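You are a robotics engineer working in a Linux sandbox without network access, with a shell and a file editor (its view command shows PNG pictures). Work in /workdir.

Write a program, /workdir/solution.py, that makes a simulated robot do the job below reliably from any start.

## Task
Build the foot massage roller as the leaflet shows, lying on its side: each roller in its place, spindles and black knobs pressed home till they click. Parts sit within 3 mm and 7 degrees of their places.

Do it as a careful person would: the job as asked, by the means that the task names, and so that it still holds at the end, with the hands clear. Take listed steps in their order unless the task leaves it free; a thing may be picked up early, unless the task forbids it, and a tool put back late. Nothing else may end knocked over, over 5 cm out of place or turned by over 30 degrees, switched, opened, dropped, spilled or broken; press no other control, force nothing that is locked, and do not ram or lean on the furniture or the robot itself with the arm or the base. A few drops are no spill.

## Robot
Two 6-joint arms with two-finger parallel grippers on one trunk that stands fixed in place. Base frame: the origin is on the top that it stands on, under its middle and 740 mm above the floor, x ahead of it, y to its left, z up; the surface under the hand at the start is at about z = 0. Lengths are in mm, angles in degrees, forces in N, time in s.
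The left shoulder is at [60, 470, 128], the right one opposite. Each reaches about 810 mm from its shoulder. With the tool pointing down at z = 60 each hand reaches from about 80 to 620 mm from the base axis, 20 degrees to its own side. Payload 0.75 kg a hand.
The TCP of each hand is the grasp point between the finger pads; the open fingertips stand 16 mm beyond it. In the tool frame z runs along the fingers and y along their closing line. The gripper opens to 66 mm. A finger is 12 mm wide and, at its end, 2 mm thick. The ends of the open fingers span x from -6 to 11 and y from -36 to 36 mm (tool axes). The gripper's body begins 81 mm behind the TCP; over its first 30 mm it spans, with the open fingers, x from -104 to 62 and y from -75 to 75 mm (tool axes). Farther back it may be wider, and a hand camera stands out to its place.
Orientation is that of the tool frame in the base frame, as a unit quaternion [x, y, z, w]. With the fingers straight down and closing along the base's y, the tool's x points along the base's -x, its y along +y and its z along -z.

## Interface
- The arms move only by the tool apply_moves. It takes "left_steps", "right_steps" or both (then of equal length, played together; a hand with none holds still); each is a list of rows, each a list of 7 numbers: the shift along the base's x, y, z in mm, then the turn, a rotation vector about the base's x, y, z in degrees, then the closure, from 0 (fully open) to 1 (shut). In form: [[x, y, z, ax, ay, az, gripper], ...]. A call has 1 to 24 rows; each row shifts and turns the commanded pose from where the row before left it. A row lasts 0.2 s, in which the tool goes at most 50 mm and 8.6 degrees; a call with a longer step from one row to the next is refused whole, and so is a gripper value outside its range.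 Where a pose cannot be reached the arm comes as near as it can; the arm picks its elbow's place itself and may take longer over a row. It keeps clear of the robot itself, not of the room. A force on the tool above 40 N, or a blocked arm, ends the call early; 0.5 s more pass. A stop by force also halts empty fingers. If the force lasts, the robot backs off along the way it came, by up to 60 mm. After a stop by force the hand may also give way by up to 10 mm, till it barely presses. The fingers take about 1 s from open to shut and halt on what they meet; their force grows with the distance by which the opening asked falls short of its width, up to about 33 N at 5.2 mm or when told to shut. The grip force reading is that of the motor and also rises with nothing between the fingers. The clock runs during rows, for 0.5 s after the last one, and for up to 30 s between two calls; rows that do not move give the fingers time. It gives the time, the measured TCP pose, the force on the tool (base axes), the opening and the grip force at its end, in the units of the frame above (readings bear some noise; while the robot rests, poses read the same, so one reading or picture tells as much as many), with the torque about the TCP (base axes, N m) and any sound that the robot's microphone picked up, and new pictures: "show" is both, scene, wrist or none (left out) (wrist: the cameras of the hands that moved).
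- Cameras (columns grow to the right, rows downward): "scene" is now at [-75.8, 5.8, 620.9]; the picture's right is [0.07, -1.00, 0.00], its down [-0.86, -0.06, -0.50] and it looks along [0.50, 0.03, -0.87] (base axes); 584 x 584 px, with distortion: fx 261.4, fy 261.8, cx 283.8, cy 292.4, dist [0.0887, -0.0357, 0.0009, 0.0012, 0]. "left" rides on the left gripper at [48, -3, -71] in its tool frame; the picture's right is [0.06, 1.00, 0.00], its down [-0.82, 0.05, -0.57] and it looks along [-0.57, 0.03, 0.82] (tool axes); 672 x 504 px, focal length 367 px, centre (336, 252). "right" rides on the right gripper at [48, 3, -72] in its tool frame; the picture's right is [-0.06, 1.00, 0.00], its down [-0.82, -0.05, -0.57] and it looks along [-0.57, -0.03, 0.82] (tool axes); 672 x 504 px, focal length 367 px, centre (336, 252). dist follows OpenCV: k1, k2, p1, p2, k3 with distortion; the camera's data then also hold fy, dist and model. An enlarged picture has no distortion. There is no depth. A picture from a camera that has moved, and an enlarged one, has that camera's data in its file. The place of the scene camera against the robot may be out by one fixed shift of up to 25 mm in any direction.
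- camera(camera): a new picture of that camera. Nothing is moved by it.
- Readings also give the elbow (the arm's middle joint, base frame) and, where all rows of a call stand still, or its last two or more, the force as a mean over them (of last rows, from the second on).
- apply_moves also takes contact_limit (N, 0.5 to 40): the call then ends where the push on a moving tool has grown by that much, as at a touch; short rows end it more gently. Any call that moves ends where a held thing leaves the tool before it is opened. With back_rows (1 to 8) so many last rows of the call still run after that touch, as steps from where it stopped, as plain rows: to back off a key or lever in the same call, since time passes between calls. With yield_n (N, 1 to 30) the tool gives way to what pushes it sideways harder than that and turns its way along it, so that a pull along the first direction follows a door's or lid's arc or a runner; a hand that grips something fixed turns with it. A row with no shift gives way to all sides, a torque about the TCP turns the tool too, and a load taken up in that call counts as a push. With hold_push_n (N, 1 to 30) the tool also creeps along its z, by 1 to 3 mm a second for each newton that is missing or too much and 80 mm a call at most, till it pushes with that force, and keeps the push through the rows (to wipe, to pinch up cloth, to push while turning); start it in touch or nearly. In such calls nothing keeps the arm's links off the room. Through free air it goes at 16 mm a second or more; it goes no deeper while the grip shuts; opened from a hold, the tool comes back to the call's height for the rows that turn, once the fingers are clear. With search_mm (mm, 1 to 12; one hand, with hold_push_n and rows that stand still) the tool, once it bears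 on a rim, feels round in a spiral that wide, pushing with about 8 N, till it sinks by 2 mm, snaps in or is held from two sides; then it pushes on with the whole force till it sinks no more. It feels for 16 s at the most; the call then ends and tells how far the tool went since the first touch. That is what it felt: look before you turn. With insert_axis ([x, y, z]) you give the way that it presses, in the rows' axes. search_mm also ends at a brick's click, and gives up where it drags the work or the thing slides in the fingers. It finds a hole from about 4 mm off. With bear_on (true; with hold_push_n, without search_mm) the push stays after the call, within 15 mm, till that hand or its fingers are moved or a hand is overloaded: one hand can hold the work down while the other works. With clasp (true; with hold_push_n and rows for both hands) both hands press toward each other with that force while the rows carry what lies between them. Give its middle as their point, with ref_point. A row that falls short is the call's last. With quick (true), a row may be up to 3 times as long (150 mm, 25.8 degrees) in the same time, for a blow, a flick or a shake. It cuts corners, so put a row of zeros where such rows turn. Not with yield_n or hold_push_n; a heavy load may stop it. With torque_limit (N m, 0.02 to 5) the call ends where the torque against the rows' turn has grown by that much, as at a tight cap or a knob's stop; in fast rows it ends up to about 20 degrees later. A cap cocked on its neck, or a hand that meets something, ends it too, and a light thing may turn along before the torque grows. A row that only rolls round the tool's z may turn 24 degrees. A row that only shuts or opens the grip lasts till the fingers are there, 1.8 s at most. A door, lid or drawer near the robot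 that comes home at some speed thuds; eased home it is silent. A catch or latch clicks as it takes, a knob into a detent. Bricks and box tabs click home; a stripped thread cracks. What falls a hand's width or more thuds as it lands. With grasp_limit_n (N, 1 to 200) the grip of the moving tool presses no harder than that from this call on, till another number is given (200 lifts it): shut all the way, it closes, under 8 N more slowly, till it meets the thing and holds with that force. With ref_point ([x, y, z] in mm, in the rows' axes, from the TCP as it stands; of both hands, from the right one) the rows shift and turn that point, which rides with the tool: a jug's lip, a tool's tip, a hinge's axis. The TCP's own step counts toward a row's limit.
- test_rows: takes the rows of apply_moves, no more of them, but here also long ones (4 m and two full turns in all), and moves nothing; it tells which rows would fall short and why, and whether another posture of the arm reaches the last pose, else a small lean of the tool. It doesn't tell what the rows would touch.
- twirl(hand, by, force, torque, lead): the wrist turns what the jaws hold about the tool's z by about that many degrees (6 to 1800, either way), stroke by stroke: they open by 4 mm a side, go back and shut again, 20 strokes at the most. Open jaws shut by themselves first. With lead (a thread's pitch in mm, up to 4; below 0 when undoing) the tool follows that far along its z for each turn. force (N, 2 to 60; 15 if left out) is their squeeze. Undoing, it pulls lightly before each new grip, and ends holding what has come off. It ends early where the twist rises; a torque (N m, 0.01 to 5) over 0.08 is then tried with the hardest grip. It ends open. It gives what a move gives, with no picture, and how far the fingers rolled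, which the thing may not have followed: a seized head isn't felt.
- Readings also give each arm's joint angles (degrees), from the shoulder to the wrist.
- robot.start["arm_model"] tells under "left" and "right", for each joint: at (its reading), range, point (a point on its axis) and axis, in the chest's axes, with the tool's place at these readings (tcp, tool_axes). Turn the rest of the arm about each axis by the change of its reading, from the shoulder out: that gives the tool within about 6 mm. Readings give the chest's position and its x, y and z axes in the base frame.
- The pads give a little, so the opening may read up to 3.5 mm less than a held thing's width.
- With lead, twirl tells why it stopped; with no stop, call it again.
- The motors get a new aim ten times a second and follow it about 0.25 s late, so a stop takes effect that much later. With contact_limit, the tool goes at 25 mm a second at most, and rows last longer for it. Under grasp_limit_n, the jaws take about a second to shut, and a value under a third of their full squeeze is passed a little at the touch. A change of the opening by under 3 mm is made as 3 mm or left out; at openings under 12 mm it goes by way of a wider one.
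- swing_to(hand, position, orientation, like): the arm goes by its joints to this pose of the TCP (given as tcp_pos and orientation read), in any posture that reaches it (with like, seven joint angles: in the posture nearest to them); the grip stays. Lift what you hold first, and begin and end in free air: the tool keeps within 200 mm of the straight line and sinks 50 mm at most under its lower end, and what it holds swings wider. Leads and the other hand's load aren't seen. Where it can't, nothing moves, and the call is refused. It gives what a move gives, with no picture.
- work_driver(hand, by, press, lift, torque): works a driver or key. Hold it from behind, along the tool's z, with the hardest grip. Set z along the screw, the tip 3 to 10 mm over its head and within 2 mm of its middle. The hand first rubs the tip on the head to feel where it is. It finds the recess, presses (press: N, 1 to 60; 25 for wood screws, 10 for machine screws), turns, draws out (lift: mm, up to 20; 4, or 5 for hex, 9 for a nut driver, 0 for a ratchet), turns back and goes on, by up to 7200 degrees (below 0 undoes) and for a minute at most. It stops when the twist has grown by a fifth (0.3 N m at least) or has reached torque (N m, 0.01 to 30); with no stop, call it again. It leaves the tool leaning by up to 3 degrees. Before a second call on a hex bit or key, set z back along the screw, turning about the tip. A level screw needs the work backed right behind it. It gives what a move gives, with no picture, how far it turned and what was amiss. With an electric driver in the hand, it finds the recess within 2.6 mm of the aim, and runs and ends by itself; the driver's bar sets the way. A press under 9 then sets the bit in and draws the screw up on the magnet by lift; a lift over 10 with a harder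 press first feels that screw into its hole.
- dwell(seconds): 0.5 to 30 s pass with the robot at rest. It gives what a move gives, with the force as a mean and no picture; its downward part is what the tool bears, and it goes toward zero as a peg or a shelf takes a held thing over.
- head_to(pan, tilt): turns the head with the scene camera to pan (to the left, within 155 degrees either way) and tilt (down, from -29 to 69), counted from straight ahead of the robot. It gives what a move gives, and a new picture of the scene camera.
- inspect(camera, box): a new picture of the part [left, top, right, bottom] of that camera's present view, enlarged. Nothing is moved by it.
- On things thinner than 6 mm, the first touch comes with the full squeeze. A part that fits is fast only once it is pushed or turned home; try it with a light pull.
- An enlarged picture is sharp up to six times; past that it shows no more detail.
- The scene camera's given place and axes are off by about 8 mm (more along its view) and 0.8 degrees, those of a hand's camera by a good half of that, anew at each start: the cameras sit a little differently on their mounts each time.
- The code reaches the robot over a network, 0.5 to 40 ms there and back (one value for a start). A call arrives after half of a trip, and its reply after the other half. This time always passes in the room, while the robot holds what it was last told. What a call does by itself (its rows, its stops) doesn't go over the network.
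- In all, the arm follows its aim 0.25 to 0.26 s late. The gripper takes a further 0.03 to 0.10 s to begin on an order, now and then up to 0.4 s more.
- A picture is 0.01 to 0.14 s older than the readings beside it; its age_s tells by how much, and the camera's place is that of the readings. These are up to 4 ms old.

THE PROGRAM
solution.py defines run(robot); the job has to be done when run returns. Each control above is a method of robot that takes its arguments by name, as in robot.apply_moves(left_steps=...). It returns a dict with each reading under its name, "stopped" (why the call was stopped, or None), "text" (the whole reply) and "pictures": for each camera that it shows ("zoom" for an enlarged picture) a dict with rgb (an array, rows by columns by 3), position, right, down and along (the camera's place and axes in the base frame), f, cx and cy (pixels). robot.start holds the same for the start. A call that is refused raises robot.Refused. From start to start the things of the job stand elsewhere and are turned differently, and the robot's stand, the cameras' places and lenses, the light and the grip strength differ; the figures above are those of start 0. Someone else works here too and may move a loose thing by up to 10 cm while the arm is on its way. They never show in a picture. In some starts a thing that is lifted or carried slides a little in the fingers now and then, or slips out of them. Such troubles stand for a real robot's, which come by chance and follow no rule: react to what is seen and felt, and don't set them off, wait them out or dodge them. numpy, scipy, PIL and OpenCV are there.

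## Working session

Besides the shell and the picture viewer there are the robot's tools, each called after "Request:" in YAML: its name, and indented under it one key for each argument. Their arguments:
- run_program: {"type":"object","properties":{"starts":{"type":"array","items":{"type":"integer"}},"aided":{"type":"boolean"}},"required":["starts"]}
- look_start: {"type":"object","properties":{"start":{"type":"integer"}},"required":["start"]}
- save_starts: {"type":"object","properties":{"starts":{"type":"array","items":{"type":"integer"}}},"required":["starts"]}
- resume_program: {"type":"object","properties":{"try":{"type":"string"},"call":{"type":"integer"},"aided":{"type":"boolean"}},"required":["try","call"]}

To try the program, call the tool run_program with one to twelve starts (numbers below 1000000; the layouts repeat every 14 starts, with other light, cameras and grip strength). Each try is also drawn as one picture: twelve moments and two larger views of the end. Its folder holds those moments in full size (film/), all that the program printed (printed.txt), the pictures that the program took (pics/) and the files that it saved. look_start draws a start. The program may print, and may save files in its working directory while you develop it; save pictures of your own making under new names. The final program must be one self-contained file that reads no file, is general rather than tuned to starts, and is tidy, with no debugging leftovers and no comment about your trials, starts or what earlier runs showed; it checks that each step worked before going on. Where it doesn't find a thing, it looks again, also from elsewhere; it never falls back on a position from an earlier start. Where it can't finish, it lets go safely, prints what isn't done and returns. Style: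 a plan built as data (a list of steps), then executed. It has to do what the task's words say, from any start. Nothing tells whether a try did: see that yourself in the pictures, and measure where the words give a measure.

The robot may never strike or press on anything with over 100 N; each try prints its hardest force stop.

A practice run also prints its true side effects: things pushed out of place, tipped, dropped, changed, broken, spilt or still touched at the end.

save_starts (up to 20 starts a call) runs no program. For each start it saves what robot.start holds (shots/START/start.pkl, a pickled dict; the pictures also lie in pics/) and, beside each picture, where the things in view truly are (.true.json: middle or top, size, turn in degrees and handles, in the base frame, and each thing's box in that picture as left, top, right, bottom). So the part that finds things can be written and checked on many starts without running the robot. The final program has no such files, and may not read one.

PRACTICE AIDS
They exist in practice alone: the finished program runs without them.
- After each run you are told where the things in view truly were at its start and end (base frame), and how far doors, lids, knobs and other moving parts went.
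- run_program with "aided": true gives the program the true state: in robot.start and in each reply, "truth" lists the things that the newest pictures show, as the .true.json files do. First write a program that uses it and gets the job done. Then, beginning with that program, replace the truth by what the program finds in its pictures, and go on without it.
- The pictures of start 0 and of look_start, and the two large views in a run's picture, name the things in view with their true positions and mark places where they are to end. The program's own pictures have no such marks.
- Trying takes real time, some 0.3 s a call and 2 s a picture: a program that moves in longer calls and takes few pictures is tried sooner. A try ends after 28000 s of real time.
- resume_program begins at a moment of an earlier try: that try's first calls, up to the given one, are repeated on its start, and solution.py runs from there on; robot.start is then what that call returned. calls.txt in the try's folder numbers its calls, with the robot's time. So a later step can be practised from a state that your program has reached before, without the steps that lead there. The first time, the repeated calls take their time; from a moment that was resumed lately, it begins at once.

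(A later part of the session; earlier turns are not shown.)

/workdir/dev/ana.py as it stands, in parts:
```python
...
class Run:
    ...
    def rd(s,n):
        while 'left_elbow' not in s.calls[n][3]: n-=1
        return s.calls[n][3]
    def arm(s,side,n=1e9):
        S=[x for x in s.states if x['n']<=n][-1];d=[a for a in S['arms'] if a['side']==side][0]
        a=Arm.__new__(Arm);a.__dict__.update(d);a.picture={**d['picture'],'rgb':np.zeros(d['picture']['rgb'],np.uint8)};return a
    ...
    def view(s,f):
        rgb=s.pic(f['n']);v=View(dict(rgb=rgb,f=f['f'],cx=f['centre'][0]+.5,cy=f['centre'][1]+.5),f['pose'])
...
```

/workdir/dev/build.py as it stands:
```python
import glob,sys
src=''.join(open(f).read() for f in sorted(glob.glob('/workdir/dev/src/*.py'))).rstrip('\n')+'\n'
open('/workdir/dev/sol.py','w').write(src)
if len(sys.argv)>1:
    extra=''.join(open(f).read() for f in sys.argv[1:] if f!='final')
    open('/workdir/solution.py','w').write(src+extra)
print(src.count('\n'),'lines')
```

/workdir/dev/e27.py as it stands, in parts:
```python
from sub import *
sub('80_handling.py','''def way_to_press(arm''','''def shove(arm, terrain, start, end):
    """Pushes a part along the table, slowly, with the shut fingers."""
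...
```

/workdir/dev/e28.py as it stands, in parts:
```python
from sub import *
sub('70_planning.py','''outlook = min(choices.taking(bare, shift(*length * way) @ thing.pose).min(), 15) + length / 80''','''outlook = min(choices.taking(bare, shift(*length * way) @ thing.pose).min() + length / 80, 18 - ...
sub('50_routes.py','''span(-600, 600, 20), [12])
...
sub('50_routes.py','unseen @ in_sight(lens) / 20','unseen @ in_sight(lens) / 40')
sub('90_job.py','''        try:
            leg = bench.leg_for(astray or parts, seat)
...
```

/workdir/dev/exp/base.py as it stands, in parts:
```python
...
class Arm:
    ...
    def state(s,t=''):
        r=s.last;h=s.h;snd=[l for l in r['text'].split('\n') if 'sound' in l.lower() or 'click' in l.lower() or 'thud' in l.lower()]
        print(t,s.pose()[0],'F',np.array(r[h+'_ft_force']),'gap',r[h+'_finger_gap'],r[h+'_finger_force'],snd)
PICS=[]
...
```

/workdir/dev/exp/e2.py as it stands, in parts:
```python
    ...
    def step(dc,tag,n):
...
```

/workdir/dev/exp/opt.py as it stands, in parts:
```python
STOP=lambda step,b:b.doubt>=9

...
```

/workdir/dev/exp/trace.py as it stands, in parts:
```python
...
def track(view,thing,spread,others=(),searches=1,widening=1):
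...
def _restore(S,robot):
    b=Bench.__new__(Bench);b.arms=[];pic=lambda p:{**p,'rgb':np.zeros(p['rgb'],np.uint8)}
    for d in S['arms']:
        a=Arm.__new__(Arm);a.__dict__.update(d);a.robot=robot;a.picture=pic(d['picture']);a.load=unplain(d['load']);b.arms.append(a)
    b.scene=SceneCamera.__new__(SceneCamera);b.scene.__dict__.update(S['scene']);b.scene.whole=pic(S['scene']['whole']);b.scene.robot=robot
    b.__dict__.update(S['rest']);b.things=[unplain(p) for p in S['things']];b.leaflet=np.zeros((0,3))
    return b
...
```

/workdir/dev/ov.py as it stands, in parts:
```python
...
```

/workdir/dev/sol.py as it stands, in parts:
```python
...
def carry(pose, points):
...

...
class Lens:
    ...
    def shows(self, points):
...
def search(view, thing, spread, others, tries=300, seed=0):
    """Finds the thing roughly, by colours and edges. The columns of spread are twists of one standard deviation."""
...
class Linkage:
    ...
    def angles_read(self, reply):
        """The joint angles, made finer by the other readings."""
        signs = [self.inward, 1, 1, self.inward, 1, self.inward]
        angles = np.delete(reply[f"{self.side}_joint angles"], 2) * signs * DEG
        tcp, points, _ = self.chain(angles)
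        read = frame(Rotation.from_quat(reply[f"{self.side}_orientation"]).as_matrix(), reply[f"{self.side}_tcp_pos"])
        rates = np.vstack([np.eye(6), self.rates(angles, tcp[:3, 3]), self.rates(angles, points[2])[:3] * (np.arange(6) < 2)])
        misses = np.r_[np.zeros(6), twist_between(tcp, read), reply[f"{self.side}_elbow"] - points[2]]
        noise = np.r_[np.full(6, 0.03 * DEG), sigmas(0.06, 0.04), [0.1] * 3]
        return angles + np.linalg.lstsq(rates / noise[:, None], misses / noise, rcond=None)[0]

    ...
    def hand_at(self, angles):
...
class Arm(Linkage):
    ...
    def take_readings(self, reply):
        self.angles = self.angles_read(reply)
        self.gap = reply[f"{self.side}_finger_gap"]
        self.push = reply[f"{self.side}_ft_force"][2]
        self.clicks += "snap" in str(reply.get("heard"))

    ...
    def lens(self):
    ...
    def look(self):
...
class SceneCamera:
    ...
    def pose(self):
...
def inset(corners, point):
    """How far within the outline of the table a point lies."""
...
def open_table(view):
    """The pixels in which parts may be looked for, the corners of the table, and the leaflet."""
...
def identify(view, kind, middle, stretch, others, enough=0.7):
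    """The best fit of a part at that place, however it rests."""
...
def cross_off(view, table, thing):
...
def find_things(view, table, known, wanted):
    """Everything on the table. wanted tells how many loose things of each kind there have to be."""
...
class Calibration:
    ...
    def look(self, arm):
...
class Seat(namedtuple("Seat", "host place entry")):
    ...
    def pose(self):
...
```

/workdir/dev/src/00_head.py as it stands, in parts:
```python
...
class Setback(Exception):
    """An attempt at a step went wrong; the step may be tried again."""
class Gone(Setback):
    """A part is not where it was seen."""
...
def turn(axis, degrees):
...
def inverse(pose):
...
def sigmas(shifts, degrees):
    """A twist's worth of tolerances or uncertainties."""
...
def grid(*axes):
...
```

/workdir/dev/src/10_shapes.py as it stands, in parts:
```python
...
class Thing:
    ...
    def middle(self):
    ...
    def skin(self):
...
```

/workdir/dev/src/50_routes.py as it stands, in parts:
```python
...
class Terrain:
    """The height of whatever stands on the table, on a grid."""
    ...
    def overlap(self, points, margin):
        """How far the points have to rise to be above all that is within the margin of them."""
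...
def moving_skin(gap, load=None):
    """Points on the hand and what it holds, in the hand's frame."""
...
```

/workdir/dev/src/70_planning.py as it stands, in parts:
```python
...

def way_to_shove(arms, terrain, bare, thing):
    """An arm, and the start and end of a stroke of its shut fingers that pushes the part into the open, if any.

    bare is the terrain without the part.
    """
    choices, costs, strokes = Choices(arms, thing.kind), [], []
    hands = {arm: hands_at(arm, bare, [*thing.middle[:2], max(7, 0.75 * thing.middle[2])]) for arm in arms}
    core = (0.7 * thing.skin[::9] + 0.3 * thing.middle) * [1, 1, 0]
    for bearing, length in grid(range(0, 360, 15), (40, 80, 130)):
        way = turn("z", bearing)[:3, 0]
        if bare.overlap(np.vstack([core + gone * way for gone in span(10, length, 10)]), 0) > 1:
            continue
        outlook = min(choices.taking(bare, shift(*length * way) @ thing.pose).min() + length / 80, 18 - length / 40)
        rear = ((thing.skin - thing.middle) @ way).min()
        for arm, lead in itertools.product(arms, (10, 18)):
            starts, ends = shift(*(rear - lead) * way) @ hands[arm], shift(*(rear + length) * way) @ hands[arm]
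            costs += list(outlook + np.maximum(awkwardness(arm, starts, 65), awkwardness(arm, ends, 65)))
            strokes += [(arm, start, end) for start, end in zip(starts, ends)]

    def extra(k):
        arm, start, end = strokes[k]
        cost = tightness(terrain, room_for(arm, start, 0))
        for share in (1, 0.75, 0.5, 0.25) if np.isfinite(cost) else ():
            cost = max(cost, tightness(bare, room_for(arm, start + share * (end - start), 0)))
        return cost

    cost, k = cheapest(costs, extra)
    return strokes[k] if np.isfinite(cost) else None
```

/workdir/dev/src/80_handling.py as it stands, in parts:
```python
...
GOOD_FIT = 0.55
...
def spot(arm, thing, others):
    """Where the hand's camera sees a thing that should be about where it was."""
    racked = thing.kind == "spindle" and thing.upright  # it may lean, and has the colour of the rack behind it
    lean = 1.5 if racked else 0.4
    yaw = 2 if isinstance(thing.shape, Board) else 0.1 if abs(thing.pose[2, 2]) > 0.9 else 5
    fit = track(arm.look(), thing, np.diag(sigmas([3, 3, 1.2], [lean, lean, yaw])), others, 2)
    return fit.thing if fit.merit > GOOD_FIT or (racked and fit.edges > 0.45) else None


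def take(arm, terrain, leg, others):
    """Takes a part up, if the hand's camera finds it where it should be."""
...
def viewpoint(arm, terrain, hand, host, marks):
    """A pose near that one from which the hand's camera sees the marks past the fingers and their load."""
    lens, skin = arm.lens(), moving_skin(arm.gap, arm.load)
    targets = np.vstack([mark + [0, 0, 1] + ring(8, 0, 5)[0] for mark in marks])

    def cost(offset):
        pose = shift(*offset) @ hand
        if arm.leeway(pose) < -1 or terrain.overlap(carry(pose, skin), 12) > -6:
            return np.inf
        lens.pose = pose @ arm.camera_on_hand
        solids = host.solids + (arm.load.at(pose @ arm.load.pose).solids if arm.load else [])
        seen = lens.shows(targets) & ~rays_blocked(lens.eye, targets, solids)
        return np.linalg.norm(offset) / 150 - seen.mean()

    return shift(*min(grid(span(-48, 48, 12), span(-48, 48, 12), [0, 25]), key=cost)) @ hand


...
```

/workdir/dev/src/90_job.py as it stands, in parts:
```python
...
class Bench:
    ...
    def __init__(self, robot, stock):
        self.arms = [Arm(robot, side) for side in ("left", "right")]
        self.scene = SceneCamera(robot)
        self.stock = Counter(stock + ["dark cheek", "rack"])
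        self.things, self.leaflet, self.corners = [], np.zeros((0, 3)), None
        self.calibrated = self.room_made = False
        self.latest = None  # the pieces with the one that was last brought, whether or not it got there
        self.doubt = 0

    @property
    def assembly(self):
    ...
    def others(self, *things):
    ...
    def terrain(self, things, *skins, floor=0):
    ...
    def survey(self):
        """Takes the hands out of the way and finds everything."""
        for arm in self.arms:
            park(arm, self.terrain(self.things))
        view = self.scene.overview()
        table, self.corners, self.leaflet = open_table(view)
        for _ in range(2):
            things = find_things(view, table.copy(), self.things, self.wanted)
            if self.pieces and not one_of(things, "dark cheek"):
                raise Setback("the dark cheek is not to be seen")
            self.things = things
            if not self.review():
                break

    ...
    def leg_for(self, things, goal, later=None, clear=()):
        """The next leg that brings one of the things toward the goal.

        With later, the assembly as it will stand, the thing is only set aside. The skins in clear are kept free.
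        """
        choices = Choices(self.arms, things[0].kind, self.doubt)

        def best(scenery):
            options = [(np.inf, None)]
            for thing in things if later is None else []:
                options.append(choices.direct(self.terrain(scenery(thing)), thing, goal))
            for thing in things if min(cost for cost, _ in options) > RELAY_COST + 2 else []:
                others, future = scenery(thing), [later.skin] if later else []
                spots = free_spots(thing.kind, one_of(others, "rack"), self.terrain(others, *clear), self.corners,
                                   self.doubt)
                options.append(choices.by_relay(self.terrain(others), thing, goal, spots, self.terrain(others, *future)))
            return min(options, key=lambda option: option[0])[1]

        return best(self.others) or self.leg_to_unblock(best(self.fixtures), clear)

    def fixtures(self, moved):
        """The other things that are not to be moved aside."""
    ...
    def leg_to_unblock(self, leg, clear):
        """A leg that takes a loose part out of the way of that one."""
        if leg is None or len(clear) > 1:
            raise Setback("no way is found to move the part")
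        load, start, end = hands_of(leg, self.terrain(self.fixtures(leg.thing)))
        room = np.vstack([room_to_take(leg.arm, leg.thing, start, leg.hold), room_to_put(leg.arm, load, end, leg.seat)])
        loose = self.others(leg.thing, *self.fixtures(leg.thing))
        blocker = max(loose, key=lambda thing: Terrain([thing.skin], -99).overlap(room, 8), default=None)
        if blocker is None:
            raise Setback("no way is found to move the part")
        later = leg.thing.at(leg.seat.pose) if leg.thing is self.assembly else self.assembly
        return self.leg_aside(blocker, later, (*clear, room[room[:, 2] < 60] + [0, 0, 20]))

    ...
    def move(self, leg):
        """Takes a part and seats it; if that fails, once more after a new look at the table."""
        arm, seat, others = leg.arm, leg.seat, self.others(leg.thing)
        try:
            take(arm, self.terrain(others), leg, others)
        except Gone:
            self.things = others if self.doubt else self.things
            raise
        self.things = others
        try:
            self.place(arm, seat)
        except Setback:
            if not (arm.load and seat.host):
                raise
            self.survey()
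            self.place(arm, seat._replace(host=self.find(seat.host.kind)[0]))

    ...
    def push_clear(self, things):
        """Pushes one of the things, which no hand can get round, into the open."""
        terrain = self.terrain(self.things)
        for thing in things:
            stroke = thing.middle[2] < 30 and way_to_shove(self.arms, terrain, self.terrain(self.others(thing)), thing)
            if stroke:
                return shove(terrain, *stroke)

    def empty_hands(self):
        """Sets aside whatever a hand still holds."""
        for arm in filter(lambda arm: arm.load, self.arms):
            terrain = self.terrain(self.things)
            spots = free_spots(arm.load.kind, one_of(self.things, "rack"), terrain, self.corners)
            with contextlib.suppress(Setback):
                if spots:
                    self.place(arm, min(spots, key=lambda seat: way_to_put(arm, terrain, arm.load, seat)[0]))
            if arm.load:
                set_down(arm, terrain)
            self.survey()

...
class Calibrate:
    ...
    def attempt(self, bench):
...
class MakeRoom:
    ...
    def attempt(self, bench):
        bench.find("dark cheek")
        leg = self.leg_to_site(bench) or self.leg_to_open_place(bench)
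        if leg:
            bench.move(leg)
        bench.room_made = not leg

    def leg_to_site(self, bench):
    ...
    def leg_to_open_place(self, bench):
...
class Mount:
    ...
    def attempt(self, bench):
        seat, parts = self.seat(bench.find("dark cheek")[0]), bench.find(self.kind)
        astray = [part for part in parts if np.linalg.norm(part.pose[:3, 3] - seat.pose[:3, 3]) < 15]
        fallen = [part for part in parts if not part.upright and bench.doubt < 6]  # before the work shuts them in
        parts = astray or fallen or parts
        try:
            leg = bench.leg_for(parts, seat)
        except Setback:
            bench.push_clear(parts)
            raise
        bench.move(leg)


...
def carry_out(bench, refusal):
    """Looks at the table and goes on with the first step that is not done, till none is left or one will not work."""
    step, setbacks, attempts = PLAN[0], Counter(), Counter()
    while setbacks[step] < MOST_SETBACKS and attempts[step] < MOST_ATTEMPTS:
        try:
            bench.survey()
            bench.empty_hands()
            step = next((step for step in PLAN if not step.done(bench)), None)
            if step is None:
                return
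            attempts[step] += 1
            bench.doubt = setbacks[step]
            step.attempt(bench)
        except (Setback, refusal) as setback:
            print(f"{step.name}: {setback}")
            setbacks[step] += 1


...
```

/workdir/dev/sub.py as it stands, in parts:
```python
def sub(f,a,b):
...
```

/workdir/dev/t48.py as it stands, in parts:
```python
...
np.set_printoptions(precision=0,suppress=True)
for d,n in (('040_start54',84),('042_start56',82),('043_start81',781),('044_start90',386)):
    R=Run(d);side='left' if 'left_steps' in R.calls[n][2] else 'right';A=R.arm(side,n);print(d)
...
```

```bash
cd /workdir/dev; python3 - <<'E'
from ana import *
for name,side,a,b in (('040_start54','right',81,84),('042_start56','right',79,82),('043_start81','left',778,781),('044_start90','left',383,386)):
    R=Run(name);print(name)
    for n in range(a,b+1):
        c=R.calls[n];r=c[3];rows=c[2].get(side+'_steps',[])
        print(n,c[1],len(rows),r.get('time_s'),r.get(side+'_tcp_pos'),r.get(side+'_finger_gap'),r.get(side+'_finger_force'),r.get('stopped'),r.get('heard'))
    print(R.calls[b][3]['text'][:300].replace('\n',' | '))
E
python3 - <<'E'
import glob,re,numpy as np
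# how far loads were found from where they were expected, at the first look after taking
import collections
D=collections.defaultdict(list)
for f in sorted(glob.glob('/workdir/runs/04[0-4]*/trace.txt')):
    first=False
    for l in open(f):
        if 'took gap' in l: first=True
        m=re.search(r'measure_load (\D+) e(\S+) .* d\[(.*)\]\[(.*)\]',l)
        if m and first:
            first=False;d=np.array(m[3].split(),float);r=np.array(m[4].split(),float);D[m[1]].append((np.linalg.norm(d),np.linalg.norm(r),f.split('/')[3],l.split()[0]))
for k,v in D.items():
    v.sort(reverse=True);print(k,len(v),'median',np.median([x[0] for x in v]).round(1),[(round(a,1),round(b,1),c[4:],d) for a,b,c,d in v[:5]])
E
```

```text
040_start54
81 apply_moves 2 190.7 [124.4, -12.8, 24.1] 66.1 0.0 None None
82 apply_moves 2 192.5 [123.8, -12.1, 24.5] 42.3 32.9 None None
83 apply_moves 3 193.8 [124.1, -12.7, 41.6] 42.3 32.4 None None
84 apply_moves 24 196.0 [129.8, -44.3, 76.4] 0.0 25.2 stopped in row 6 (right hand): the held thing left the tool; the commanded pose is now the measured one None
time_s: 196.0 | left_tcp_pos: [300.8, 456.4, 255.9] | left_orientation: [0.022, 0.999, 0.012, -0.021] | left_ft_force: [0.1, -0.4, 0.1] | left_moment: [-0.02, 0.01, 0.03] | left_finger_gap: 66.1 | left_finger_force: 0.0 | left_joint angles: [4.2, -20.5, 0.0, 105.6, -1.2, 97.3, 1.5] | left_elbow: [11.0, 473.8, 430.0
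042_start56
79 apply_moves 2 198.1 [133.4, -2.9, 17.6] 65.9 0.0 None None
80 apply_moves 2 199.0 [132.4, -1.3, 18.4] 65.9 0.0 None None
81 apply_moves 2 200.3 [132.8, -1.0, 18.5] 42.2 33.0 None None
82 apply_moves 3 202.2 [133.0, -0.3, 39.2] 0.0 25.3 stopped in row 3 (right hand): the held thing left the tool; the commanded pose is now the measured one None
time_s: 202.2 | left_tcp_pos: [295.8, 460.8, 262.7] | left_orientation: [0.055, 0.997, 0.044, -0.015] | left_ft_force: [-0.4, 0.5, -0.1] | left_moment: [0.02, 0.02, -0.02] | left_finger_gap: 65.9 | left_finger_force: 0.1 | left_joint angles: [6.4, -21.7, 0.0, 105.4, -4.9, 98.4, -0.6] | left_elbow: [5.0, 476.1, 428.
043_start81
778 apply_moves 2 1148.1 [356.2, 381.3, 22.4] 66.0 0.0 None None
779 apply_moves 2 1149.4 [356.3, 381.0, 22.2] 42.1 30.5 None None
780 apply_moves 3 1150.7 [356.2, 382.2, 39.1] 42.1 30.3 None None
781 apply_moves 24 1153.6 [312.2, 302.5, 92.2] 0.0 24.3 stopped in row 10 (left hand): the held thing left the tool; the commanded pose is now the measured one None
time_s: 1153.6 | left_tcp_pos: [312.2, 302.5, 92.2] | left_orientation: [0.934, 0.339, -0.107, -0.023] | left_ft_force: [-2.7, 1.0, -0.7] | left_moment: [-0.02, -0.19, 0.06] | left_finger_gap: 0.0 | left_finger_force: 24.3 | left_joint angles: [28.7, 2.1, 0.0, 115.4, 7.7, 72.8, -114.4] | left_elbow: [122.0, 436.0, 
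044_start90
383 apply_moves 2 560.0 [179.5, 198.3, 30.1] 48.8 0.1 None None
384 apply_moves 2 561.3 [179.7, 198.0, 30.6] 31.6 32.3 None None
385 apply_moves 3 562.6 [180.3, 196.8, 52.1] 31.6 32.3 None None
386 apply_moves 14 564.9 [218.2, 130.8, 142.5] 0.0 24.9 stopped in row 7 (left hand): the held thing left the tool; the commanded pose is now the measured one None
time_s: 564.9 | left_tcp_pos: [218.2, 130.8, 142.5] | left_orientation: [0.681, 0.732, -0.02, -0.013] | left_ft_force: [0.2, -1.0, 1.0] | left_moment: [0.16, -0.01, 0.02] | left_finger_gap: 0.0 | left_finger_force: 24.9 | left_joint angles: [63.6, 5.4, 0.0, 100.0, 2.7, 75.4, -23.1] | left_elbow: [99.0, 392.0, 421.0
spindle 191 median 0.8 [(np.float64(3.6), np.float64(0.9), 'start94', '94'), (np.float64(3.2), np.float64(0.8), 'start42', '207'), (np.float64(3.1), np.float64(1.6), 'start64', '174'), (np.float64(3.1), np.float64(2.4), 'start44', '177'), (np.float64(2.5), np.float64(2.3), 'start94', '139')]
ball roller 138 median 1.0 [(np.float64(5.8), np.float64(0.9), 'start85', '595'), (np.float64(4.9), np.float64(0.7), 'start94', '295'), (np.float64(4.5), np.float64(1.6), 'start57', '568'), (np.float64(3.7), np.float64(0.6), 'start87', '356'), (np.float64(3.6), np.float64(1.6), 'start52', '615')]
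ribbed roller 143 median 0.9 [(np.float64(14.6), np.float64(0.5), 'start76', '459'), (np.float64(14.1), np.float64(3.1), 'start92', '375'), (np.float64(4.2), np.float64(0.5), 'start72', '482'), (np.float64(4.1), np.float64(0.8), 'start95', '501'), (np.float64(3.7), np.float64(1.8), 'start90', '442')]
spool roller 96 median 0.8 [(np.float64(6.9), np.float64(7.1), 'start94', '532'), (np.float64(4.7), np.float64(4.0), 'start81', '90'), (np.float64(2.9), np.float64(5.2), 'start77', '388'), (np.float64(2.0), np.float64(0.1), 'start83', '626'), (np.float64(1.9), np.float64(0.7), 'start81', '604')]
studded roller 138 median 0.9 [(np.float64(4.4), np.float64(1.1), 'start94', '716'), (np.float64(4.1), np.float64(3.6), 'start76', '500'), (np.float64(4.1), np.float64(7.1), 'start86', '448'), (np.float64(3.7), np.float64(0.8), 'start77', '489'), (np.float64(3.0), np.float64(1.6), 'start71', '776')]
pale cheek 78 median 1.5 [(np.float64(8.0), np.float64(0.3), 'start53', '134'), (np.float64(6.8), np.float64(0.9), 'start51', '821'), (np.float64(6.1), np.float64(0.5), 'start67', '136'), (np.float64(5.6), np.float64(0.2), 'start95', '124'), (np.float64(5.2), np.float64(0.4), 'start56', '102')]
knob 183 median 0.9 [(np.float64(3.1), np.float64(2.3), 'start71', '955'), (np.float64(3.1), np.float64(2.1), 'start57', '906'), (np.float64(2.9), np.float64(2.7), 'start94', '788'), (np.float64(2.9), np.float64(2.8), 'start57', '838'), (np.float64(2.7), np.float64(1.8), 'start80', '724')]
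dark cheek 5 median 1.2 [(np.float64(4.0), np.float64(0.4), 'start74', '117'), (np.float64(1.3), np.float64(2.3), 'start55', '132'), (np.float64(1.2), np.float64(1.3), 'start60', '114'), (np.float64(0.8), np.float64(0.5), 'start83', '118'), (np.float64(0.8), np.float64(1.6), 'start88', '116')]
```

```bash
cd /workdir/dev; cat src/50_routes.py; grep -v "settled" ../runs/047_start101/trace.txt | awk '$1>1235 && $1<1250' | cut -c1-170; cat t49.py
```

```text
# ---------------------------------------------------------------- keeping clear of things

@functools.lru_cache(None)
def robot_body():
    """The heights of the robot's mast and its foot, and of the room that each shoulder needs."""
    x, y = np.indices(Terrain.SIZE) * Terrain.CELL + Terrain.CORNER[:, None, None]
    shoulder = np.sqrt((99 ** 2 - (x - 60) ** 2 - (abs(y) - 470) ** 2).clip(0))
    places = [(abs(x + 60) < 91) & (abs(y) < 31), np.hypot(x, y) < 52, shoulder > 0]
    return np.select(places, [700, 60, 128 + shoulder], -np.inf).astype(np.float32)


WIDE, HEADROOM = 18, 18  # margins, sideways and upward, for a hand on its way
NARROW = 12, 6  # sideways margins for a hand that has got into a tight place


class Terrain:
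    """The height of whatever stands on the table, on a grid."""
    CELL, CORNER, SIZE = 2.0, np.array([-450, -800]), (650, 800)

    def __init__(self, skins, floor=0.0):
        points = np.vstack(skins)
        self.maps = {0: np.maximum(robot_body(), floor)}
        np.maximum.at(self.maps[0], self.cells(points), points[:, 2].astype(np.float32))

    def cells(self, points):
        cells = np.round((points[..., :2] - self.CORNER) / self.CELL).astype(int)
        return cells[..., 0].clip(0, self.SIZE[0] - 1), cells[..., 1].clip(0, self.SIZE[1] - 1)

    def overlap(self, points, margin):
        """How far the points have to rise to be above all that is within the margin of them."""
        if margin not in self.maps:
            size = 2 * int(margin / self.CELL) + 1
            self.maps[margin] = cv2.dilate(self.maps[0], cv2.getStructuringElement(cv2.MORPH_ELLIPSE, (size, size)))
        return float((self.maps[margin][self.cells(points)] - points[:, 2]).max())


def moving_skin(gap, load=None):
    """Points on the hand and what it holds, in the hand's frame."""
    return np.vstack([hand_skin(gap)] + ([load.skin[::5]] if load else []))


def rise_needed(arm, terrain, hand, skin, headroom, margin=WIDE):
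    return max(0.0, terrain.overlap(np.vstack([carry(hand, skin), arm.forearm_skin(hand)]), margin) + headroom)


def route(arm, terrain, start, goal, skin, headroom=HEADROOM, margin=WIDE):
    """Poses from above the start to above the goal, over and round what is in the way."""
    first, last = arm.solve(start), arm.solve(goal)
    wrist = [0, 0, -WRIST_TO_TCP] - FINGERTIP[:3, 3]
    a, b = carry(start, wrist), carry(goal, wrist)
    length = np.linalg.norm(b - a)
    count = int(max(length / 22, abs(last - first)[3:].max() / (4 * DEG), abs(last - first)[[0, 5]].sum() / (6 * DEG))) + 2
    shares = np.linspace(0, 1, count)
    turned = [arm.chain(first + (last - first) * share + arm.errors[:6])[0][:3, :3] for share in shares]
    aside = unit(np.cross([0, 0, 1], b - a))
    slack = max(1.0, 0.3 - min(arm.leeway(start), arm.leeway(goal)))
    routes = []
    for bulge in (0, 0.15, -0.15, 0.3, -0.3):
        way = a + np.outer(shares, b - a) + np.outer(np.sin(np.pi * shares).clip(0) ** 0.7, aside * bulge * length)
        hands = np.array([frame(rotation, place - rotation @ wrist) for rotation, place in zip(turned, way)])
        heights = np.array([hand[2, 3] + rise_needed(arm, terrain, hand, skin, headroom, margin) for hand in hands])
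        heights = np.minimum(np.maximum.accumulate(heights), np.maximum.accumulate(heights[::-1])[::-1])
        hands[:, 2, 3] = (heights - 15 * abs(np.arange(count)[:, None] - np.arange(count))).max(1)
        cost = arm.strain(hands, slack).max() + hands[:, 2, 3].max() / 40 + 5 * abs(bulge)
        routes.append((cost, hands))
    cost, hands = min(routes, key=lambda option: option[0])
    return hands if np.isfinite(cost) else None


def travel(arm, terrain, goal, headroom=HEADROOM):
    """Goes straight up as far as needed, across, and straight down to the goal."""
    for margin in (WIDE, *NARROW):
        hands = route(arm, terrain, arm.hand, goal, moving_skin(arm.gap, arm.load), headroom, margin)
        if hands is not None:
            break
    else:
        raise Setback(f"the {arm.side} arm finds no way there")
    if hands[0, 2, 3] > arm.hand[2, 3] + 3:
        arm.line(hands[0], 12)
    arm.follow(hands[1:])
    if np.any(abs(arm.miss(hands[-1])) > sigmas(3, 2)):
        arm.line(hands[-1])
    if hands[-1, 2, 3] > goal[2, 3] + 3:
        arm.line(goal, 12)


def park(arm, terrain):
    if np.any(abs(arm.miss(arm.berth)) > sigmas(25, 12)):
        travel(arm, terrain, arm.berth)


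def go_to_look(arm, terrain, targets, gain, random, headroom=30):
    """Takes the hand's camera to where it gains most, of poses that look at the targets; tells whether it went."""
    lens, skin, options = arm.lens(), hand_skin(arm.gap), []
    for target in targets:
        bearing = np.arctan2(*(target - arm.shoulder)[1::-1]) / DEG
        hand = pointing(bearing + random.uniform(-130, 130), random.uniform(-15, 45))
        hand = shift(*(target - hand[:3, :3] @ [-0.3, 0, 1] * random.uniform(70, 260))) @ hand
        if arm.leeway(hand) > 3 and not rise_needed(arm, terrain, hand, skin, headroom):
            lens.pose = hand @ arm.camera_on_hand
            options.append((gain(arm, lens, hand) - 0.3 * arm.strain(hand), hand))
    for merit, hand in sorted(options, key=lambda option: -option[0]):
        if np.isfinite(merit) and route(arm, terrain, arm.hand, hand, skin, headroom) is not None:
            travel(arm, terrain, hand, headroom)
            return True
    return False


def look_around(arms, terrain, things, kind, first_eye):
    """Looks for a part with the hands' cameras, above all where that eye could not tell it from the things."""
    random, solids = np.random.default_rng(), [solid for thing in things for solid in thing.solids]
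    places = grid(span(-60, 600, 20), span(-600, 600, 20), [20])
    unseen = 1 + 50.0 * rays_blocked(first_eye, places, solids, 40)

    def in_sight(lens):
        seen = lens.shows(places) & (np.linalg.norm(places - lens.eye, axis=1) < 480)
        seen[seen] = ~rays_blocked(lens.eye, places[seen], solids)
        return seen

    for arm in arms:
        found = []
        for _ in range(5):
            targets = random.choice(places, 150, p=unseen / unseen.sum())
            if not found and go_to_look(arm, terrain, targets, lambda _, lens, __: unseen @ in_sight(lens) / 40, random):
                view = arm.look()
                unseen[in_sight(view)] *= 0.2
                table = open_table(view)[0] & ~view.hidden
                for thing in things:
                    cross_off(view, table, thing)
                found = find_things(view, table, [], Counter([kind]))
        park(arm, terrain)
        if found:
            return found
    return []

1245  2014   SETBACK the table is not in sight
from t47 import *
def one(seed):
    B,step,th,gap,stage=case(seed);t0=time.time();o=[];L=inverse(B.assembly.pose)@th.pose@shift(*th.shape.middle)
    try:
        for k in range(6):
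            cur=[t for t in B.things if t.kind==th.kind][-1]
            try: leg=B.leg_for([cur],step.seat(B.assembly))
            except Setback:
                t1=time.time();arm,a,b=way_to_shove(B.arms,B.terrain(B.things),B.terrain(B.others(cur)),cur);d=(b-a)[:3,3];n=np.linalg.norm(d)
                o.append(f"<{arm.side[0]} {d[:2].round()} z{a[:3,2].round(1)} {time.time()-t1:.0f}s>");B.doubt+=1;B.things=B.others(cur)+[cur.at(shift(*d*(n-14)/n)@cur.pose)];continue
            B.out=[];B.move(leg);o+=B.out or [desc(leg)]
            if step.done(B):break
        else: o.append('LOOP')
    except Setback as e:o.append('FAIL')
    return f"{seed} st{stage} {th.kind[:6]} {th.middle[:2].round()} rel{L[:2,3].round()} up{th.pose[2,2]:.0f} dir{np.arctan2(L[1,2],L[0,2])/DEG:.0f} gap{gap:.0f} "+' '.join(o)
if __name__=='__main__':
    seeds=[int(a) for a in sys.argv[1:]] if len(sys.argv)>3 else range(int(sys.argv[1]),int(sys.argv[2]))
    with Pool(2) as p:
        for l in p.imap(one,seeds): print(l,flush=True)
```

```bash
cd /workdir/dev; cat src/00_head.py; sed -n 60,112p src/60_calibration.py
```

```text
"""Builds the foot massage roller on its dark cheek, in the order of the leaflet.

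Lengths are in mm. Poses are 4 x 4 matrices in the base frame. A twist is a shift
(mm) followed by a rotation vector (rad).
"""
import contextlib
import functools
import itertools
from collections import Counter, namedtuple

import cv2
import numpy as np
from scipy.spatial.transform import Rotation

DEG = np.pi / 180


class Setback(Exception):
    """An attempt at a step went wrong; the step may be tried again."""


class Gone(Setback):
    """A part is not where it was seen."""

    def __init__(self, thing):
        super().__init__(f"the {thing.kind} is no longer where it was")


# ---------------------------------------------------------------- geometry

def shift(x=0.0, y=0.0, z=0.0):
    pose = np.eye(4)
    pose[:3, 3] = x, y, z
    return pose


def turn(axis, degrees):
    i, j = {"x": (1, 2), "y": (2, 0), "z": (0, 1)}[axis]
    pose = np.eye(4)
    pose[i, i] = pose[j, j] = np.cos(degrees * DEG)
    pose[j, i] = np.sin(degrees * DEG)
    pose[i, j] = -pose[j, i]
    return pose


def frame(rotation, position):
    pose = shift(*position)
    pose[:3, :3] = rotation
    return pose


def inverse(pose):
    return frame(pose[:3, :3].T, -pose[:3, 3] @ pose[:3, :3])


def carry(pose, points):
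    return np.asarray(points, float) @ pose[:3, :3].T + pose[:3, 3]


def screw(twist, pivot=np.zeros(3)):
    """The motion that turns about the pivot and shifts it."""
    rotation = Rotation.from_rotvec(twist[3:]).as_matrix()
    return frame(rotation, pivot + twist[:3] - rotation @ pivot)


def twist_between(start, goal):
    rotation = Rotation.from_matrix(goal[:3, :3] @ start[:3, :3].T)
    return np.r_[goal[:3, 3] - start[:3, 3], rotation.as_rotvec()]


def about(twists, old, new):
    """Twists (columns) about one pivot, told about another."""
    return np.vstack([twists[:3] + np.cross(twists[3:].T, new - old).T, twists[3:]])


def sigmas(shifts, degrees):
    """A twist's worth of tolerances or uncertainties."""
    return np.r_[np.ones(3) * shifts, np.ones(3) * degrees * DEG]


def unit(vectors):
    return vectors / np.maximum(np.linalg.norm(vectors, axis=-1, keepdims=True), 1e-9)


def span(low, high, step):
    return np.linspace(low, high, max(2, int(np.ceil(abs(high - low) / step)) + 1))


def grid(*axes):
    return np.stack(np.meshgrid(*axes, indexing="ij"), -1).reshape(-1, len(axes))


def ring(radius, z, step):
    """Points round a level circle, and their outward directions; a bore has a radius below zero."""
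    angles = span(0, 2 * np.pi, step / max(abs(radius), step))[:-1]
    outward = np.c_[np.cos(angles), np.sin(angles), 0 * angles]
    return outward * radius + [0, 0, z], outward


def ramp(value, low, high):
    return np.clip((value - low) / (high - low), 0, 1)

            misses, rates = map(np.concatenate, zip(*map(self.misses, self.sights)))
            weights = np.repeat(1 / (1 + (misses ** 2).sum(1) / tolerance ** 2), 2) / 0.5 ** 2
            rates = rates.reshape(len(weights), -1)
            self.covariance = np.linalg.inv(rates.T @ (rates * weights[:, None]) + np.diag(self.priors ** -2))
            self.state = self.state + self.covariance @ (rates.T @ (weights * misses.ravel()) - self.state / self.priors ** 2)
            for arm in self.arms:
                arm.errors = self.state[self.slots[arm]]
            self.scene.error = self.state[self.slots[None]]
            self.things = [thing.at(screw(np.r_[x, y, 0, 0, 0, angle], thing.middle) @ thing.pose)
                           for thing, (x, y, angle) in zip(self.surveyed, self.state[self.places])]

    def doubt(self, arm, angles, pivot):
        """The covariance of the twist, about the pivot, between the arm's camera and the dark cheek."""
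        rates = np.zeros((6, len(self.state)))
        rates[:, self.slots[arm]] = about(arm.camera_rates(angles), np.zeros(3), pivot)
        rates[:, self.places[0]] = -about(np.eye(6)[:, [0, 1, 5]], self.things[0].middle, pivot)
        return rates @ self.covariance @ rates.T + np.diag(sigmas(1, 0.15) ** 2)

    def look(self, arm):
        view = arm.look()
        near = [thing for thing in self.things if np.linalg.norm(thing.middle - view.eye) < 520]
        if not near:
            return False
        origin = shift(*np.mean([thing.middle for thing in near], 0))
        group = Thing("knob", origin, [(thing.kind, inverse(origin) @ thing.pose) for thing in near])
        spread = 1.3 * np.linalg.cholesky(self.doubt(arm, arm.angles, group.middle))
        group = track(view, search(view, group, spread, (), 4000), spread / 4).thing
        return self.add(view, [thing.at(group.pose @ inverse(origin) @ thing.pose) for thing in self.things], arm)

    def gain(self, arm, lens, hand):
        """How much a picture from that pose of the hand would tell."""
        points = np.vstack([carry(thing.pose, thing.shape.marks)[self.marks_in_sight(lens, thing)] for thing in self.things])
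        if len(points) < 6:
            return -np.inf
        rates = lens.pixel_rates(points, points.mean(0)).reshape(-1, 6)
        return np.linalg.slogdet(np.eye(6) + rates.T @ rates @ self.doubt(arm, arm.solve(hand), points.mean(0)))[1]

    def run(self, leaflet, pictures=10):
        random = np.random.default_rng(0)
        targets = [thing.middle for thing in self.things + self.things[:1] * len(self.things)]
        for arm in self.arms:
            taken = 0
            for _ in range(2 * pictures):
                floor, headroom = (140, 45) if taken < 2 else (40, 30)
                terrain = Terrain([leaflet] + [thing.skin for thing in self.things], floor)
                if go_to_look(arm, terrain, random.choice(targets, 400), self.gain, random, headroom):
                    taken += self.look(arm)
                if taken == pictures:
                    break
            park(arm, terrain)
            if taken < pictures / 2:
                raise Setback(f"the {arm.side} hand's camera does not make out the parts")
```

```bash
cd /workdir/dev; cat mk.py; python3 - <<'E'
from ana import *
R=Run('047_start107');A=R.arm('right',331)
f=[f for f in R.fits if f['n']==348 and f['who']=='measure_load'][-1]
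H=lambda n:A.hand_at(A.angles_read(R.rd(n)))
print('foot->top direction as it lay',(H(342)@inverse(H(348))@f['fit'][1])[:3,2])
E
cat > e29.py <<'E'
from sub import *
sub('00_head.py','''class Gone(Setback):
    """A part is not where it was seen."""

    def __init__(self, thing):
        super().__init__(f"the {thing.kind} is no longer where it was")
''','''class Gone(Setback):
    """A part is not as it was seen; instead is the part as it really lies, if that is known."""

    def __init__(self, thing, instead=None):
        super().__init__(f"the {thing.kind} does not lie as it was seen")
        self.instead = instead


class Stuck(Setback):
    """No hand can move any of these parts."""

    def __init__(self, things):
        super().__init__(f"no way is found to move the {things[0].kind}")
        self.things = things
''')
sub('80_handling.py','''    fit = track(arm.look(), thing, np.diag(sigmas([3, 3, 1.2], [lean, lean, yaw])), others, 2)
    return fit.thing if fit.merit > GOOD_FIT or (racked and fit.edges > 0.45) else None
''','''    view = arm.look()
    fit = track(view, thing, np.diag(sigmas([3, 3, 1.2], [lean, lean, yaw])), others, 2)
    if fit.edges < 0.6 and isinstance(thing.shape, Turned) and thing.kind != "spindle":
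        rival = identify(view, thing.kind, fit.thing.middle, 0, others, 1)
        if rival.merit > max(fit.merit + 0.12, GOOD_FIT):
            raise Gone(thing, rival.thing)
    return fit.thing if fit.merit > GOOD_FIT or (racked and fit.edges > 0.45) else None
''')
sub('80_handling.py','''        return np.linalg.norm(offset) / 150 - seen.mean()
''','''        return np.linalg.norm(offset) / 150 - seen.mean() - min(5 * lens.shows(landmarks).mean(), 0.6)
''')
sub('80_handling.py','''    lens, skin = arm.lens(), moving_skin(arm.gap, arm.load)
    targets''','''    lens, skin, landmarks = arm.lens(), moving_skin(arm.gap, arm.load), host.skin[::97]
    targets''')
sub('50_routes.py','''                table = open_table(view)[0] & ~view.hidden
                for thing in things:
                    cross_off(view, table, thing)
                found = find_things(view, table, [], Counter([kind]))
''','''                with contextlib.suppress(Setback):
                    table = open_table(view)[0] & ~view.hidden
                    for thing in things:
                        cross_off(view, table, thing)
                    found = find_things(view, table, [], Counter([kind]))
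''')
sub('70_planning.py','def way_to_shove(arms, terrain, bare, thing):','def way_to_shove(arms, terrain, bare, corners, thing):')
sub('70_planning.py','''    for bearing, length in grid(range(0, 360, 15), (40, 80, 130)):
        way = turn("z", bearing)[:3, 0]
''','''    core = core[[bare.overlap(point[None], 0) < 1 for point in core]]  # the rest lies on something
    for bearing, length in grid(range(0, 360, 15), (40, 80, 130)) if len(core) else ():
        way = turn("z", bearing)[:3, 0]
        if inset(corners, thing.middle + length * way) < min(110, inset(corners, thing.middle)):
            continue
''')
sub('90_job.py','''        self.doubt = 0

''','''        self.corrected = None  # a part that a hand's camera has seen better than the head's
        self.doubt = 0

''')
sub('90_job.py','''            self.things = things
            if not''','''            self.things = [self.corrected if self.corrected and self.corrected.kind == thing.kind
                           and np.linalg.norm(self.corrected.middle - thing.middle) < 12 else thing for thing in things]
            if not''')
sub('90_job.py','''        return best(self.others) or self.leg_to_unblock(best(self.fixtures), clear)
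''','''        leg = best(self.others) or self.leg_to_unblock(best(self.fixtures), clear)
        if leg is None:
            raise Stuck(things)
        return leg
''')
sub('90_job.py','''        """A leg that takes a loose part out of the way of that one."""
        if leg is None or len(clear) > 1:
            raise Setback("no way is found to move the part")
''','''        """A leg that takes a loose part out of the way of that one, if there is such a leg."""
        loose = leg and self.others(leg.thing, *self.fixtures(leg.thing))
        if not loose or len(clear) > 1:
            return None
''')
sub('90_job.py','''        loose = self.others(leg.thing, *self.fixtures(leg.thing))
        blocker = max(loose, key=lambda thing: Terrain([thing.skin], -99).overlap(room, 8), default=None)
        if blocker is None:
            raise Setback("no way is found to move the part")
''','''        blocker = max(loose, key=lambda thing: Terrain([thing.skin], -99).overlap(room, 8))
''')
sub('90_job.py','''        try:
            take(arm, self.terrain(others), leg, others)
        except Gone:
            self.things = others if self.doubt else self.things
            raise
''','''        self.corrected = None
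        try:
            take(arm, self.terrain(others), leg, others)
        except Gone as gone:
            self.things, self.corrected = others if self.doubt else self.things, gone.instead
            raise
''')
sub('90_job.py','''        terrain = self.terrain(self.things)
        for thing in things:
            stroke = thing.middle[2] < 30 and way_to_shove(self.arms, terrain, self.terrain(self.others(thing)), thing)
''','''        terrain, self.corrected = self.terrain(self.things), None
        for thing in filter(lambda thing: thing.middle[2] < 30, things):
            stroke = way_to_shove(self.arms, terrain, self.terrain(self.others(thing)), self.corners, thing)
''')
sub('90_job.py','''        parts = astray or fallen or parts
        try:
            leg = bench.leg_for(parts, seat)
        except Setback:
            bench.push_clear(parts)
            raise
        bench.move(leg)
''','''        bench.move(bench.leg_for(astray or fallen or parts, seat))
''')
sub('90_job.py','''        leg = self.leg_to_site(bench) or self.leg_to_open_place(bench)
''','''        leg = bench.doubt < 7 and (self.leg_to_site(bench) or self.leg_to_open_place(bench))
''')
sub('90_job.py','''    def empty_hands(self):''','''    def attempt(self, step, doubt):
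        self.doubt = doubt
        try:
            step.attempt(self)
        except Stuck as stuck:
            self.push_clear(stuck.things)
            raise

    def empty_hands(self):''')
sub('90_job.py','''            bench.doubt = setbacks[step]
            step.attempt(bench)
''','''            bench.attempt(step, setbacks[step])
''')
E
python3 e29.py; sed -i 's/b.leaflet=np.zeros((0,3))/b.leaflet=np.zeros((0,3));b.__dict__.setdefault("corrected",None);b.corrected=unplain(b.corrected)/; s/rest={k:v for k,v in b.__dict__.items() if k not in(.arms.,.scene.,.things.,.leaflet.)}/rest={k:(plain(v) if k=="corrected" else v) for k,v in b.__dict__.items() if k not in("arms","scene","things","leaflet")}/' exp/trace.py; grep -n corrected exp/trace.py | cut -c1-100; python3 build.py; grep -n "class Roller\|class Turned" src/10_shapes.py
```

```text
"""mk.py [stop=<text>] [resume=<run>:<call>]"""
import sys,subprocess,pickle,base64
o=dict(a.split('=',1) for a in sys.argv[1:]);x=''
if 'stop' in o: x+=f"STOP=lambda step,b:{o['stop']!r} in step.name\n"
if 'setbacks' in o: x+=f"STOP=lambda step,b:b.doubt>={o['setbacks']}"+(f" or {o['stop']!r} in step.name" if 'stop' in o else '')+"\n"
if 'resume' in o:
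    r,n=o['resume'].split(':');S=[s for s in pickle.load(open(f'/workdir/runs/{r}/log.pkl','rb'))['states'] if s['n']==int(n)][0]
    x+=f"RESUME={base64.b64encode(pickle.dumps(S))!r}\n"
if 'patch' in o: x+=open(o['patch']).read()
open('/workdir/dev/exp/opt.py','w').write(x)
subprocess.run(['python3','build.py','exp/trace.py','exp/opt.py'],cwd='/workdir/dev')
foot->top direction as it lay [ 0.71 -0.71  0.01]
60:      rest={k:(plain(v) if k=="corrected" else v) for k,v in b.__dict__.items() if k not in("arms
66:    b.__dict__.update(S['rest']);b.things=[unplain(p) for p in S['things']];b.leaflet=np.zeros((0
2200 lines
27:class Turned(Shape):
67:class Roller(Turned):
```

```bash
cd /workdir/dev; cat > exp/flip.py <<'E'

_st=stances
def stances(thing,hold,skews=(0,)):
    p,c=_st(thing,hold,skews)
    if thing.kind=='spindle' and abs(thing.pose[2,2])<0.5 and not _FL['off'] and abs(thing.middle[0]-335.8)<8 and abs(thing.middle[1]+328)<8:
        c=np.where(p[:,:3,2]@[0.71,-0.71,0]>0,np.inf,c)
    return p,c
_FL=dict(off=False)
E
python3 mk.py setbacks=3 stop="spindle 2" resume=047_start107:331 patch=exp/flip.py
```

```text
2200 lines
```

Request:
resume_program:
  try: "047_start107"
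  call: 331

```text
start 107: the program ran to its end; ended at 724 s after 87 calls; force stops 0; side effects: none; picture: runs/048_start107/film.png
truly, at the start (base frame, mm): dark cheek middle [228.0, 16.0, 8.0], turned -85.0 degrees; pale cheek middle [102.0, -19.0, 7.0], turned -93.0 degrees; ball roller middle [225.0, 256.0, 18.0], turned -118.0 degrees; ribbed roller middle [131.0, 204.0, 18.0], turned -86.0 degrees; ball roller middle [35.0, 324.0, 18.0], turned -81.0 degrees; ribbed roller middle [250.0, -160.0, 18.0], turned -98.0 degrees; studded roller middle [23.0, 197.0, 18.0], turned -105.0 degrees; ribbed roller middle [99.0, 125.0, 18.0], turned -125.0 degrees; spool roller middle [72.0, -163.0, 27.0], turned -76.0 degrees; spool roller middle [52.0, -271.0, 27.0], turned -124.0 degrees; studded roller middle [134.0, -194.0, 18.0], turned -114.0 degrees; ball roller middle [249.0, -231.0, 18.0], turned -86.0 degrees; studded roller middle [148.0, -336.0, 18.0], turned -114.0 degrees; wooden spindle middle [329.0, 299.0, 78.0], turned -94.0 degrees; end knob middle [333.0, -34.0, 10.0], turned -80.0 degrees; wooden spindle middle [326.0, 255.0, 78.0], turned -94.0 degrees
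truly, at the end (base frame, mm): dark cheek middle [229.0, 16.0, 8.0], turned -84.0 degrees; pale cheek middle [244.0, 384.0, 7.0], turned -129.0 degrees; ball roller middle [225.0, 256.0, 18.0], turned -118.0 degrees; ribbed roller middle [131.0, 204.0, 18.0], turned -86.0 degrees; ball roller middle [35.0, 324.0, 18.0], turned -81.0 degrees; ribbed roller middle [250.0, -160.0, 18.0], turned -98.0 degrees; studded roller middle [23.0, 197.0, 18.0], turned -105.0 degrees; ribbed roller middle [99.0, 125.0, 18.0], turned -125.0 degrees; spool roller middle [72.0, -163.0, 27.0], turned -76.0 degrees; spool roller middle [52.0, -271.0, 27.0], turned -124.0 degrees; studded roller middle [134.0, -194.0, 18.0], turned -114.0 degrees; ball roller middle [249.0, -231.0, 18.0], turned -86.0 degrees; studded roller middle [148.0, -336.0, 18.0], turned -114.0 degrees; wooden spindle middle [240.0, -59.0, 76.0], turned -80.0 degrees; end knob middle [333.0, -34.0, 10.0], turned -80.0 degrees; wooden spindle middle [325.0, 256.0, 78.0], turned -93.0 degrees
halted
```

```bash
cd /workdir/runs; grep -v "wiggle\|settled" 048_start107/trace.txt | cut -c1-170
```

```text
 334     0     measure_piece spindle e0.23 c0.02 s1.00 d[ 4.  -9.3  0.1][7.7 3.3 0. ]
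 334     0   survey 21 missing {} lying ['spindle'] cheek [230.5  15.4  -0.1] pieces 1
 334     0 STEP spindle 3 (cpu 2 mem 226)
 334     0   move spindle [ 336.5 -327.5    5. ] LYING right tilt75 J[ 34.7   6.2 127.7 -24.1  43.4 -83.3] -> None [ 211.9 -305.8    5. ]
 337   616     spot spindle e0.90 c0.97 s1.00 d[-1.  -0.7 -0.2][ 0.   0.  -0.1]
 339   618     spot spindle e0.96 c0.99 s1.00 d[-0.1 -0.   0.1][ 0.   0.  -0.1]
 342   622    took gap 8.6
 346   630     measure_load spindle e0.95 c0.98 s0.88 d[ 0.2 -0.6  0.2][-0.  -0.6 -0.6]
 346   630       swing [0.  0.  0.1][ 0.   0.1 -0. ] tip [ 212.3 -304.8   33.4]
 348   634    lowered miss[ 1.3  1.   0.3  0.9 -0.5  0.2] F5.2 J[ 34.4   6.8 127.4   6.4  58.7  31.8]
 356   642     measure_piece spindle e0.28 c0.12 s1.00 d[-31.5 -19.2  -0.3][ 16.8 -26.4   0. ]
 356   642   survey 21 missing {} lying ['spindle'] cheek [230.5  15.4  -0.1] pieces 1
 356   642 STEP spindle 3 (cpu 11 mem 232)
 356   642   move spindle [ 287.2 -307.3    5. ] LYING right tilt55 J[ 27.9  19.4 115.7  13.1  75.8  23.5] -> dark cheek [237.5  -9.1   5.4]
 360   649     spot spindle e0.90 c0.98 s1.00 d[-4.8 -1.  -0.8][0. 0. 0.]
 363   653     spot spindle e0.92 c1.00 s1.00 d[0.4 0.2 0.3][-0.  -0.   0.1]
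 366   657    took gap 8.6
 372   669     measure_load spindle e0.96 c0.79 s0.59 d[ 0.6  0.2 -0.1][-0.1  0.6 -0. ]
 372   669       swing [ 0.8 -0.3 -0.2][ 0.3  0.8 -0. ] tip [247.5 -21.8  30.2]
 372   669     measure_host dark cheek e0.90 c0.82 s0.81 d[-0.7  0.3 -0.5][-0.  -0.1  0.1]
 381   678      dip 6.4 [236.2  -8.9  11.8] F3.0
 381   678    enter True miss[0.7 0.1 3.6 0.9 0.4 0.6] F3.0
 383   680    lowered miss[-0.3  0.7 -0.9  0.3  0.6 -0.5] F0.8 J[  52.5   46.7   64.1   44.    93.7 -117.6]
 387   684    bottomed miss[-1.8  0.   0.6 -0.2 -0.3  0.5] F2.5
 397   698     measure_piece spindle e0.91 c0.95 s1.00 d[ 0.2  0.1 -0. ][ 0.1  0.2 -0. ]
 397   698   survey 20 missing {} lying [] cheek [232.1  14.7  -0.1] pieces 2
 397   698 STEP pressing home spindle 3 (cpu 13 mem 232)
 401   706     measure_host dark cheek e0.93 c0.82 s0.70 d[ 0.2 -0.3  0.2][-0.  -0.  -0.1]
 401   706     measure_piece spindle e0.86 c0.84 s1.00 d[0.3 0.1 0.1][-0.2  0.2 -0. ]
 408   712    bear_down right [241.3  -5.  152.4] J[69.8 23.3 69.2 -2.  77.6  0.9] F2.8
 412   716    ! snap None
 418   724   survey 20 missing {} lying [] cheek [232.1  14.3  -0.1] pieces 2
 418   724 STEP spindle 2 (cpu 15 mem 232)
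```

```bash
cd /workdir/runs; grep "LYING" 04[0-6]*/trace.txt | cut -c1-140; echo; grep -h "no click" 04[0-4]*/trace.txt | wc -l; grep -B12 "no click" 04[0-4]*/trace.txt | grep STEP | cut -c1-90; cd ../dev; python3 - <<'E'
from ov import *
# where do dropped spindles land, relative to where they were let go?
for s in (96,97,98,99,101,102,103,104,105,107):
    R=Run(f'047_start{s}');L=open(R.dir+'/trace.txt').read().split('\n')
    for i,l in enumerate(L):
        if 'DROP' in l and 'spindle' in ''.join(L[i+1:i+3]):
            n=int(l.split()[0]);S=[x for x in R.states if x['n']>n][0];side=[k for k in R.calls[n][2]][0][:-6]
            A=R.arm(side,n);H=A.hand_at(A.angles_read(R.rd(n)))
            for t in map(unplain,S['things']):
                if t.kind=='spindle' and not t.upright: print(s,n,'hand',H[:3,3].round(),'ends',carry(t.pose,[[0,0,0],[0,0,144]])[:,:2].round().tolist())
E
```

```text
046_start90/trace.txt: 422   635   move ribbed roller [176.4 186.4  17. ] LYING left tilt75 J[-68.5  13.1 114.8   0.   66.7   4.8] -> None [
046_start90/trace.txt: 448   684   move ribbed roller [177.7 186.6  17. ] LYING left tilt61 J[-46.5   4.2 133.3 -43.1  48.8 -66.3] -> dark c

0
98 184 hand [262.   4. 142.] ends [[238.0, -68.0], [342.0, 32.0]]
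99 348 hand [274. 167. 132.] ends [[321.0, 55.0], [226.0, 163.0]]
101 145 hand [301. 120. 145.] ends [[419.0, 25.0], [419.0, 169.0]]
102 173 hand [ 135. -176.  120.] ends [[91.0, -247.0], [170.0, -127.0]]
104 261 hand [300. 248. 153.] ends [[317.0, 179.0], [342.0, 320.0]]
105 164 hand [207. -24. 128.] ends [[7.0, 54.0], [101.0, 164.0]]
105 234 hand [120.  40.  81.] ends [[208.0, 59.0], [69.0, 23.0]]
107 230 hand [237. -21. 128.] ends [[292.0, -145.0], [326.0, -6.0]]
107 252 hand [ 300. -102.   87.] ends [[289.0, -144.0], [323.0, -4.0]]
107 276 hand [284. -72. 156.] ends [[382.0, -16.0], [274.0, -112.0]]
107 298 hand [ 318. -113.   79.] ends [[279.0, -114.0], [380.0, -12.0]]
```

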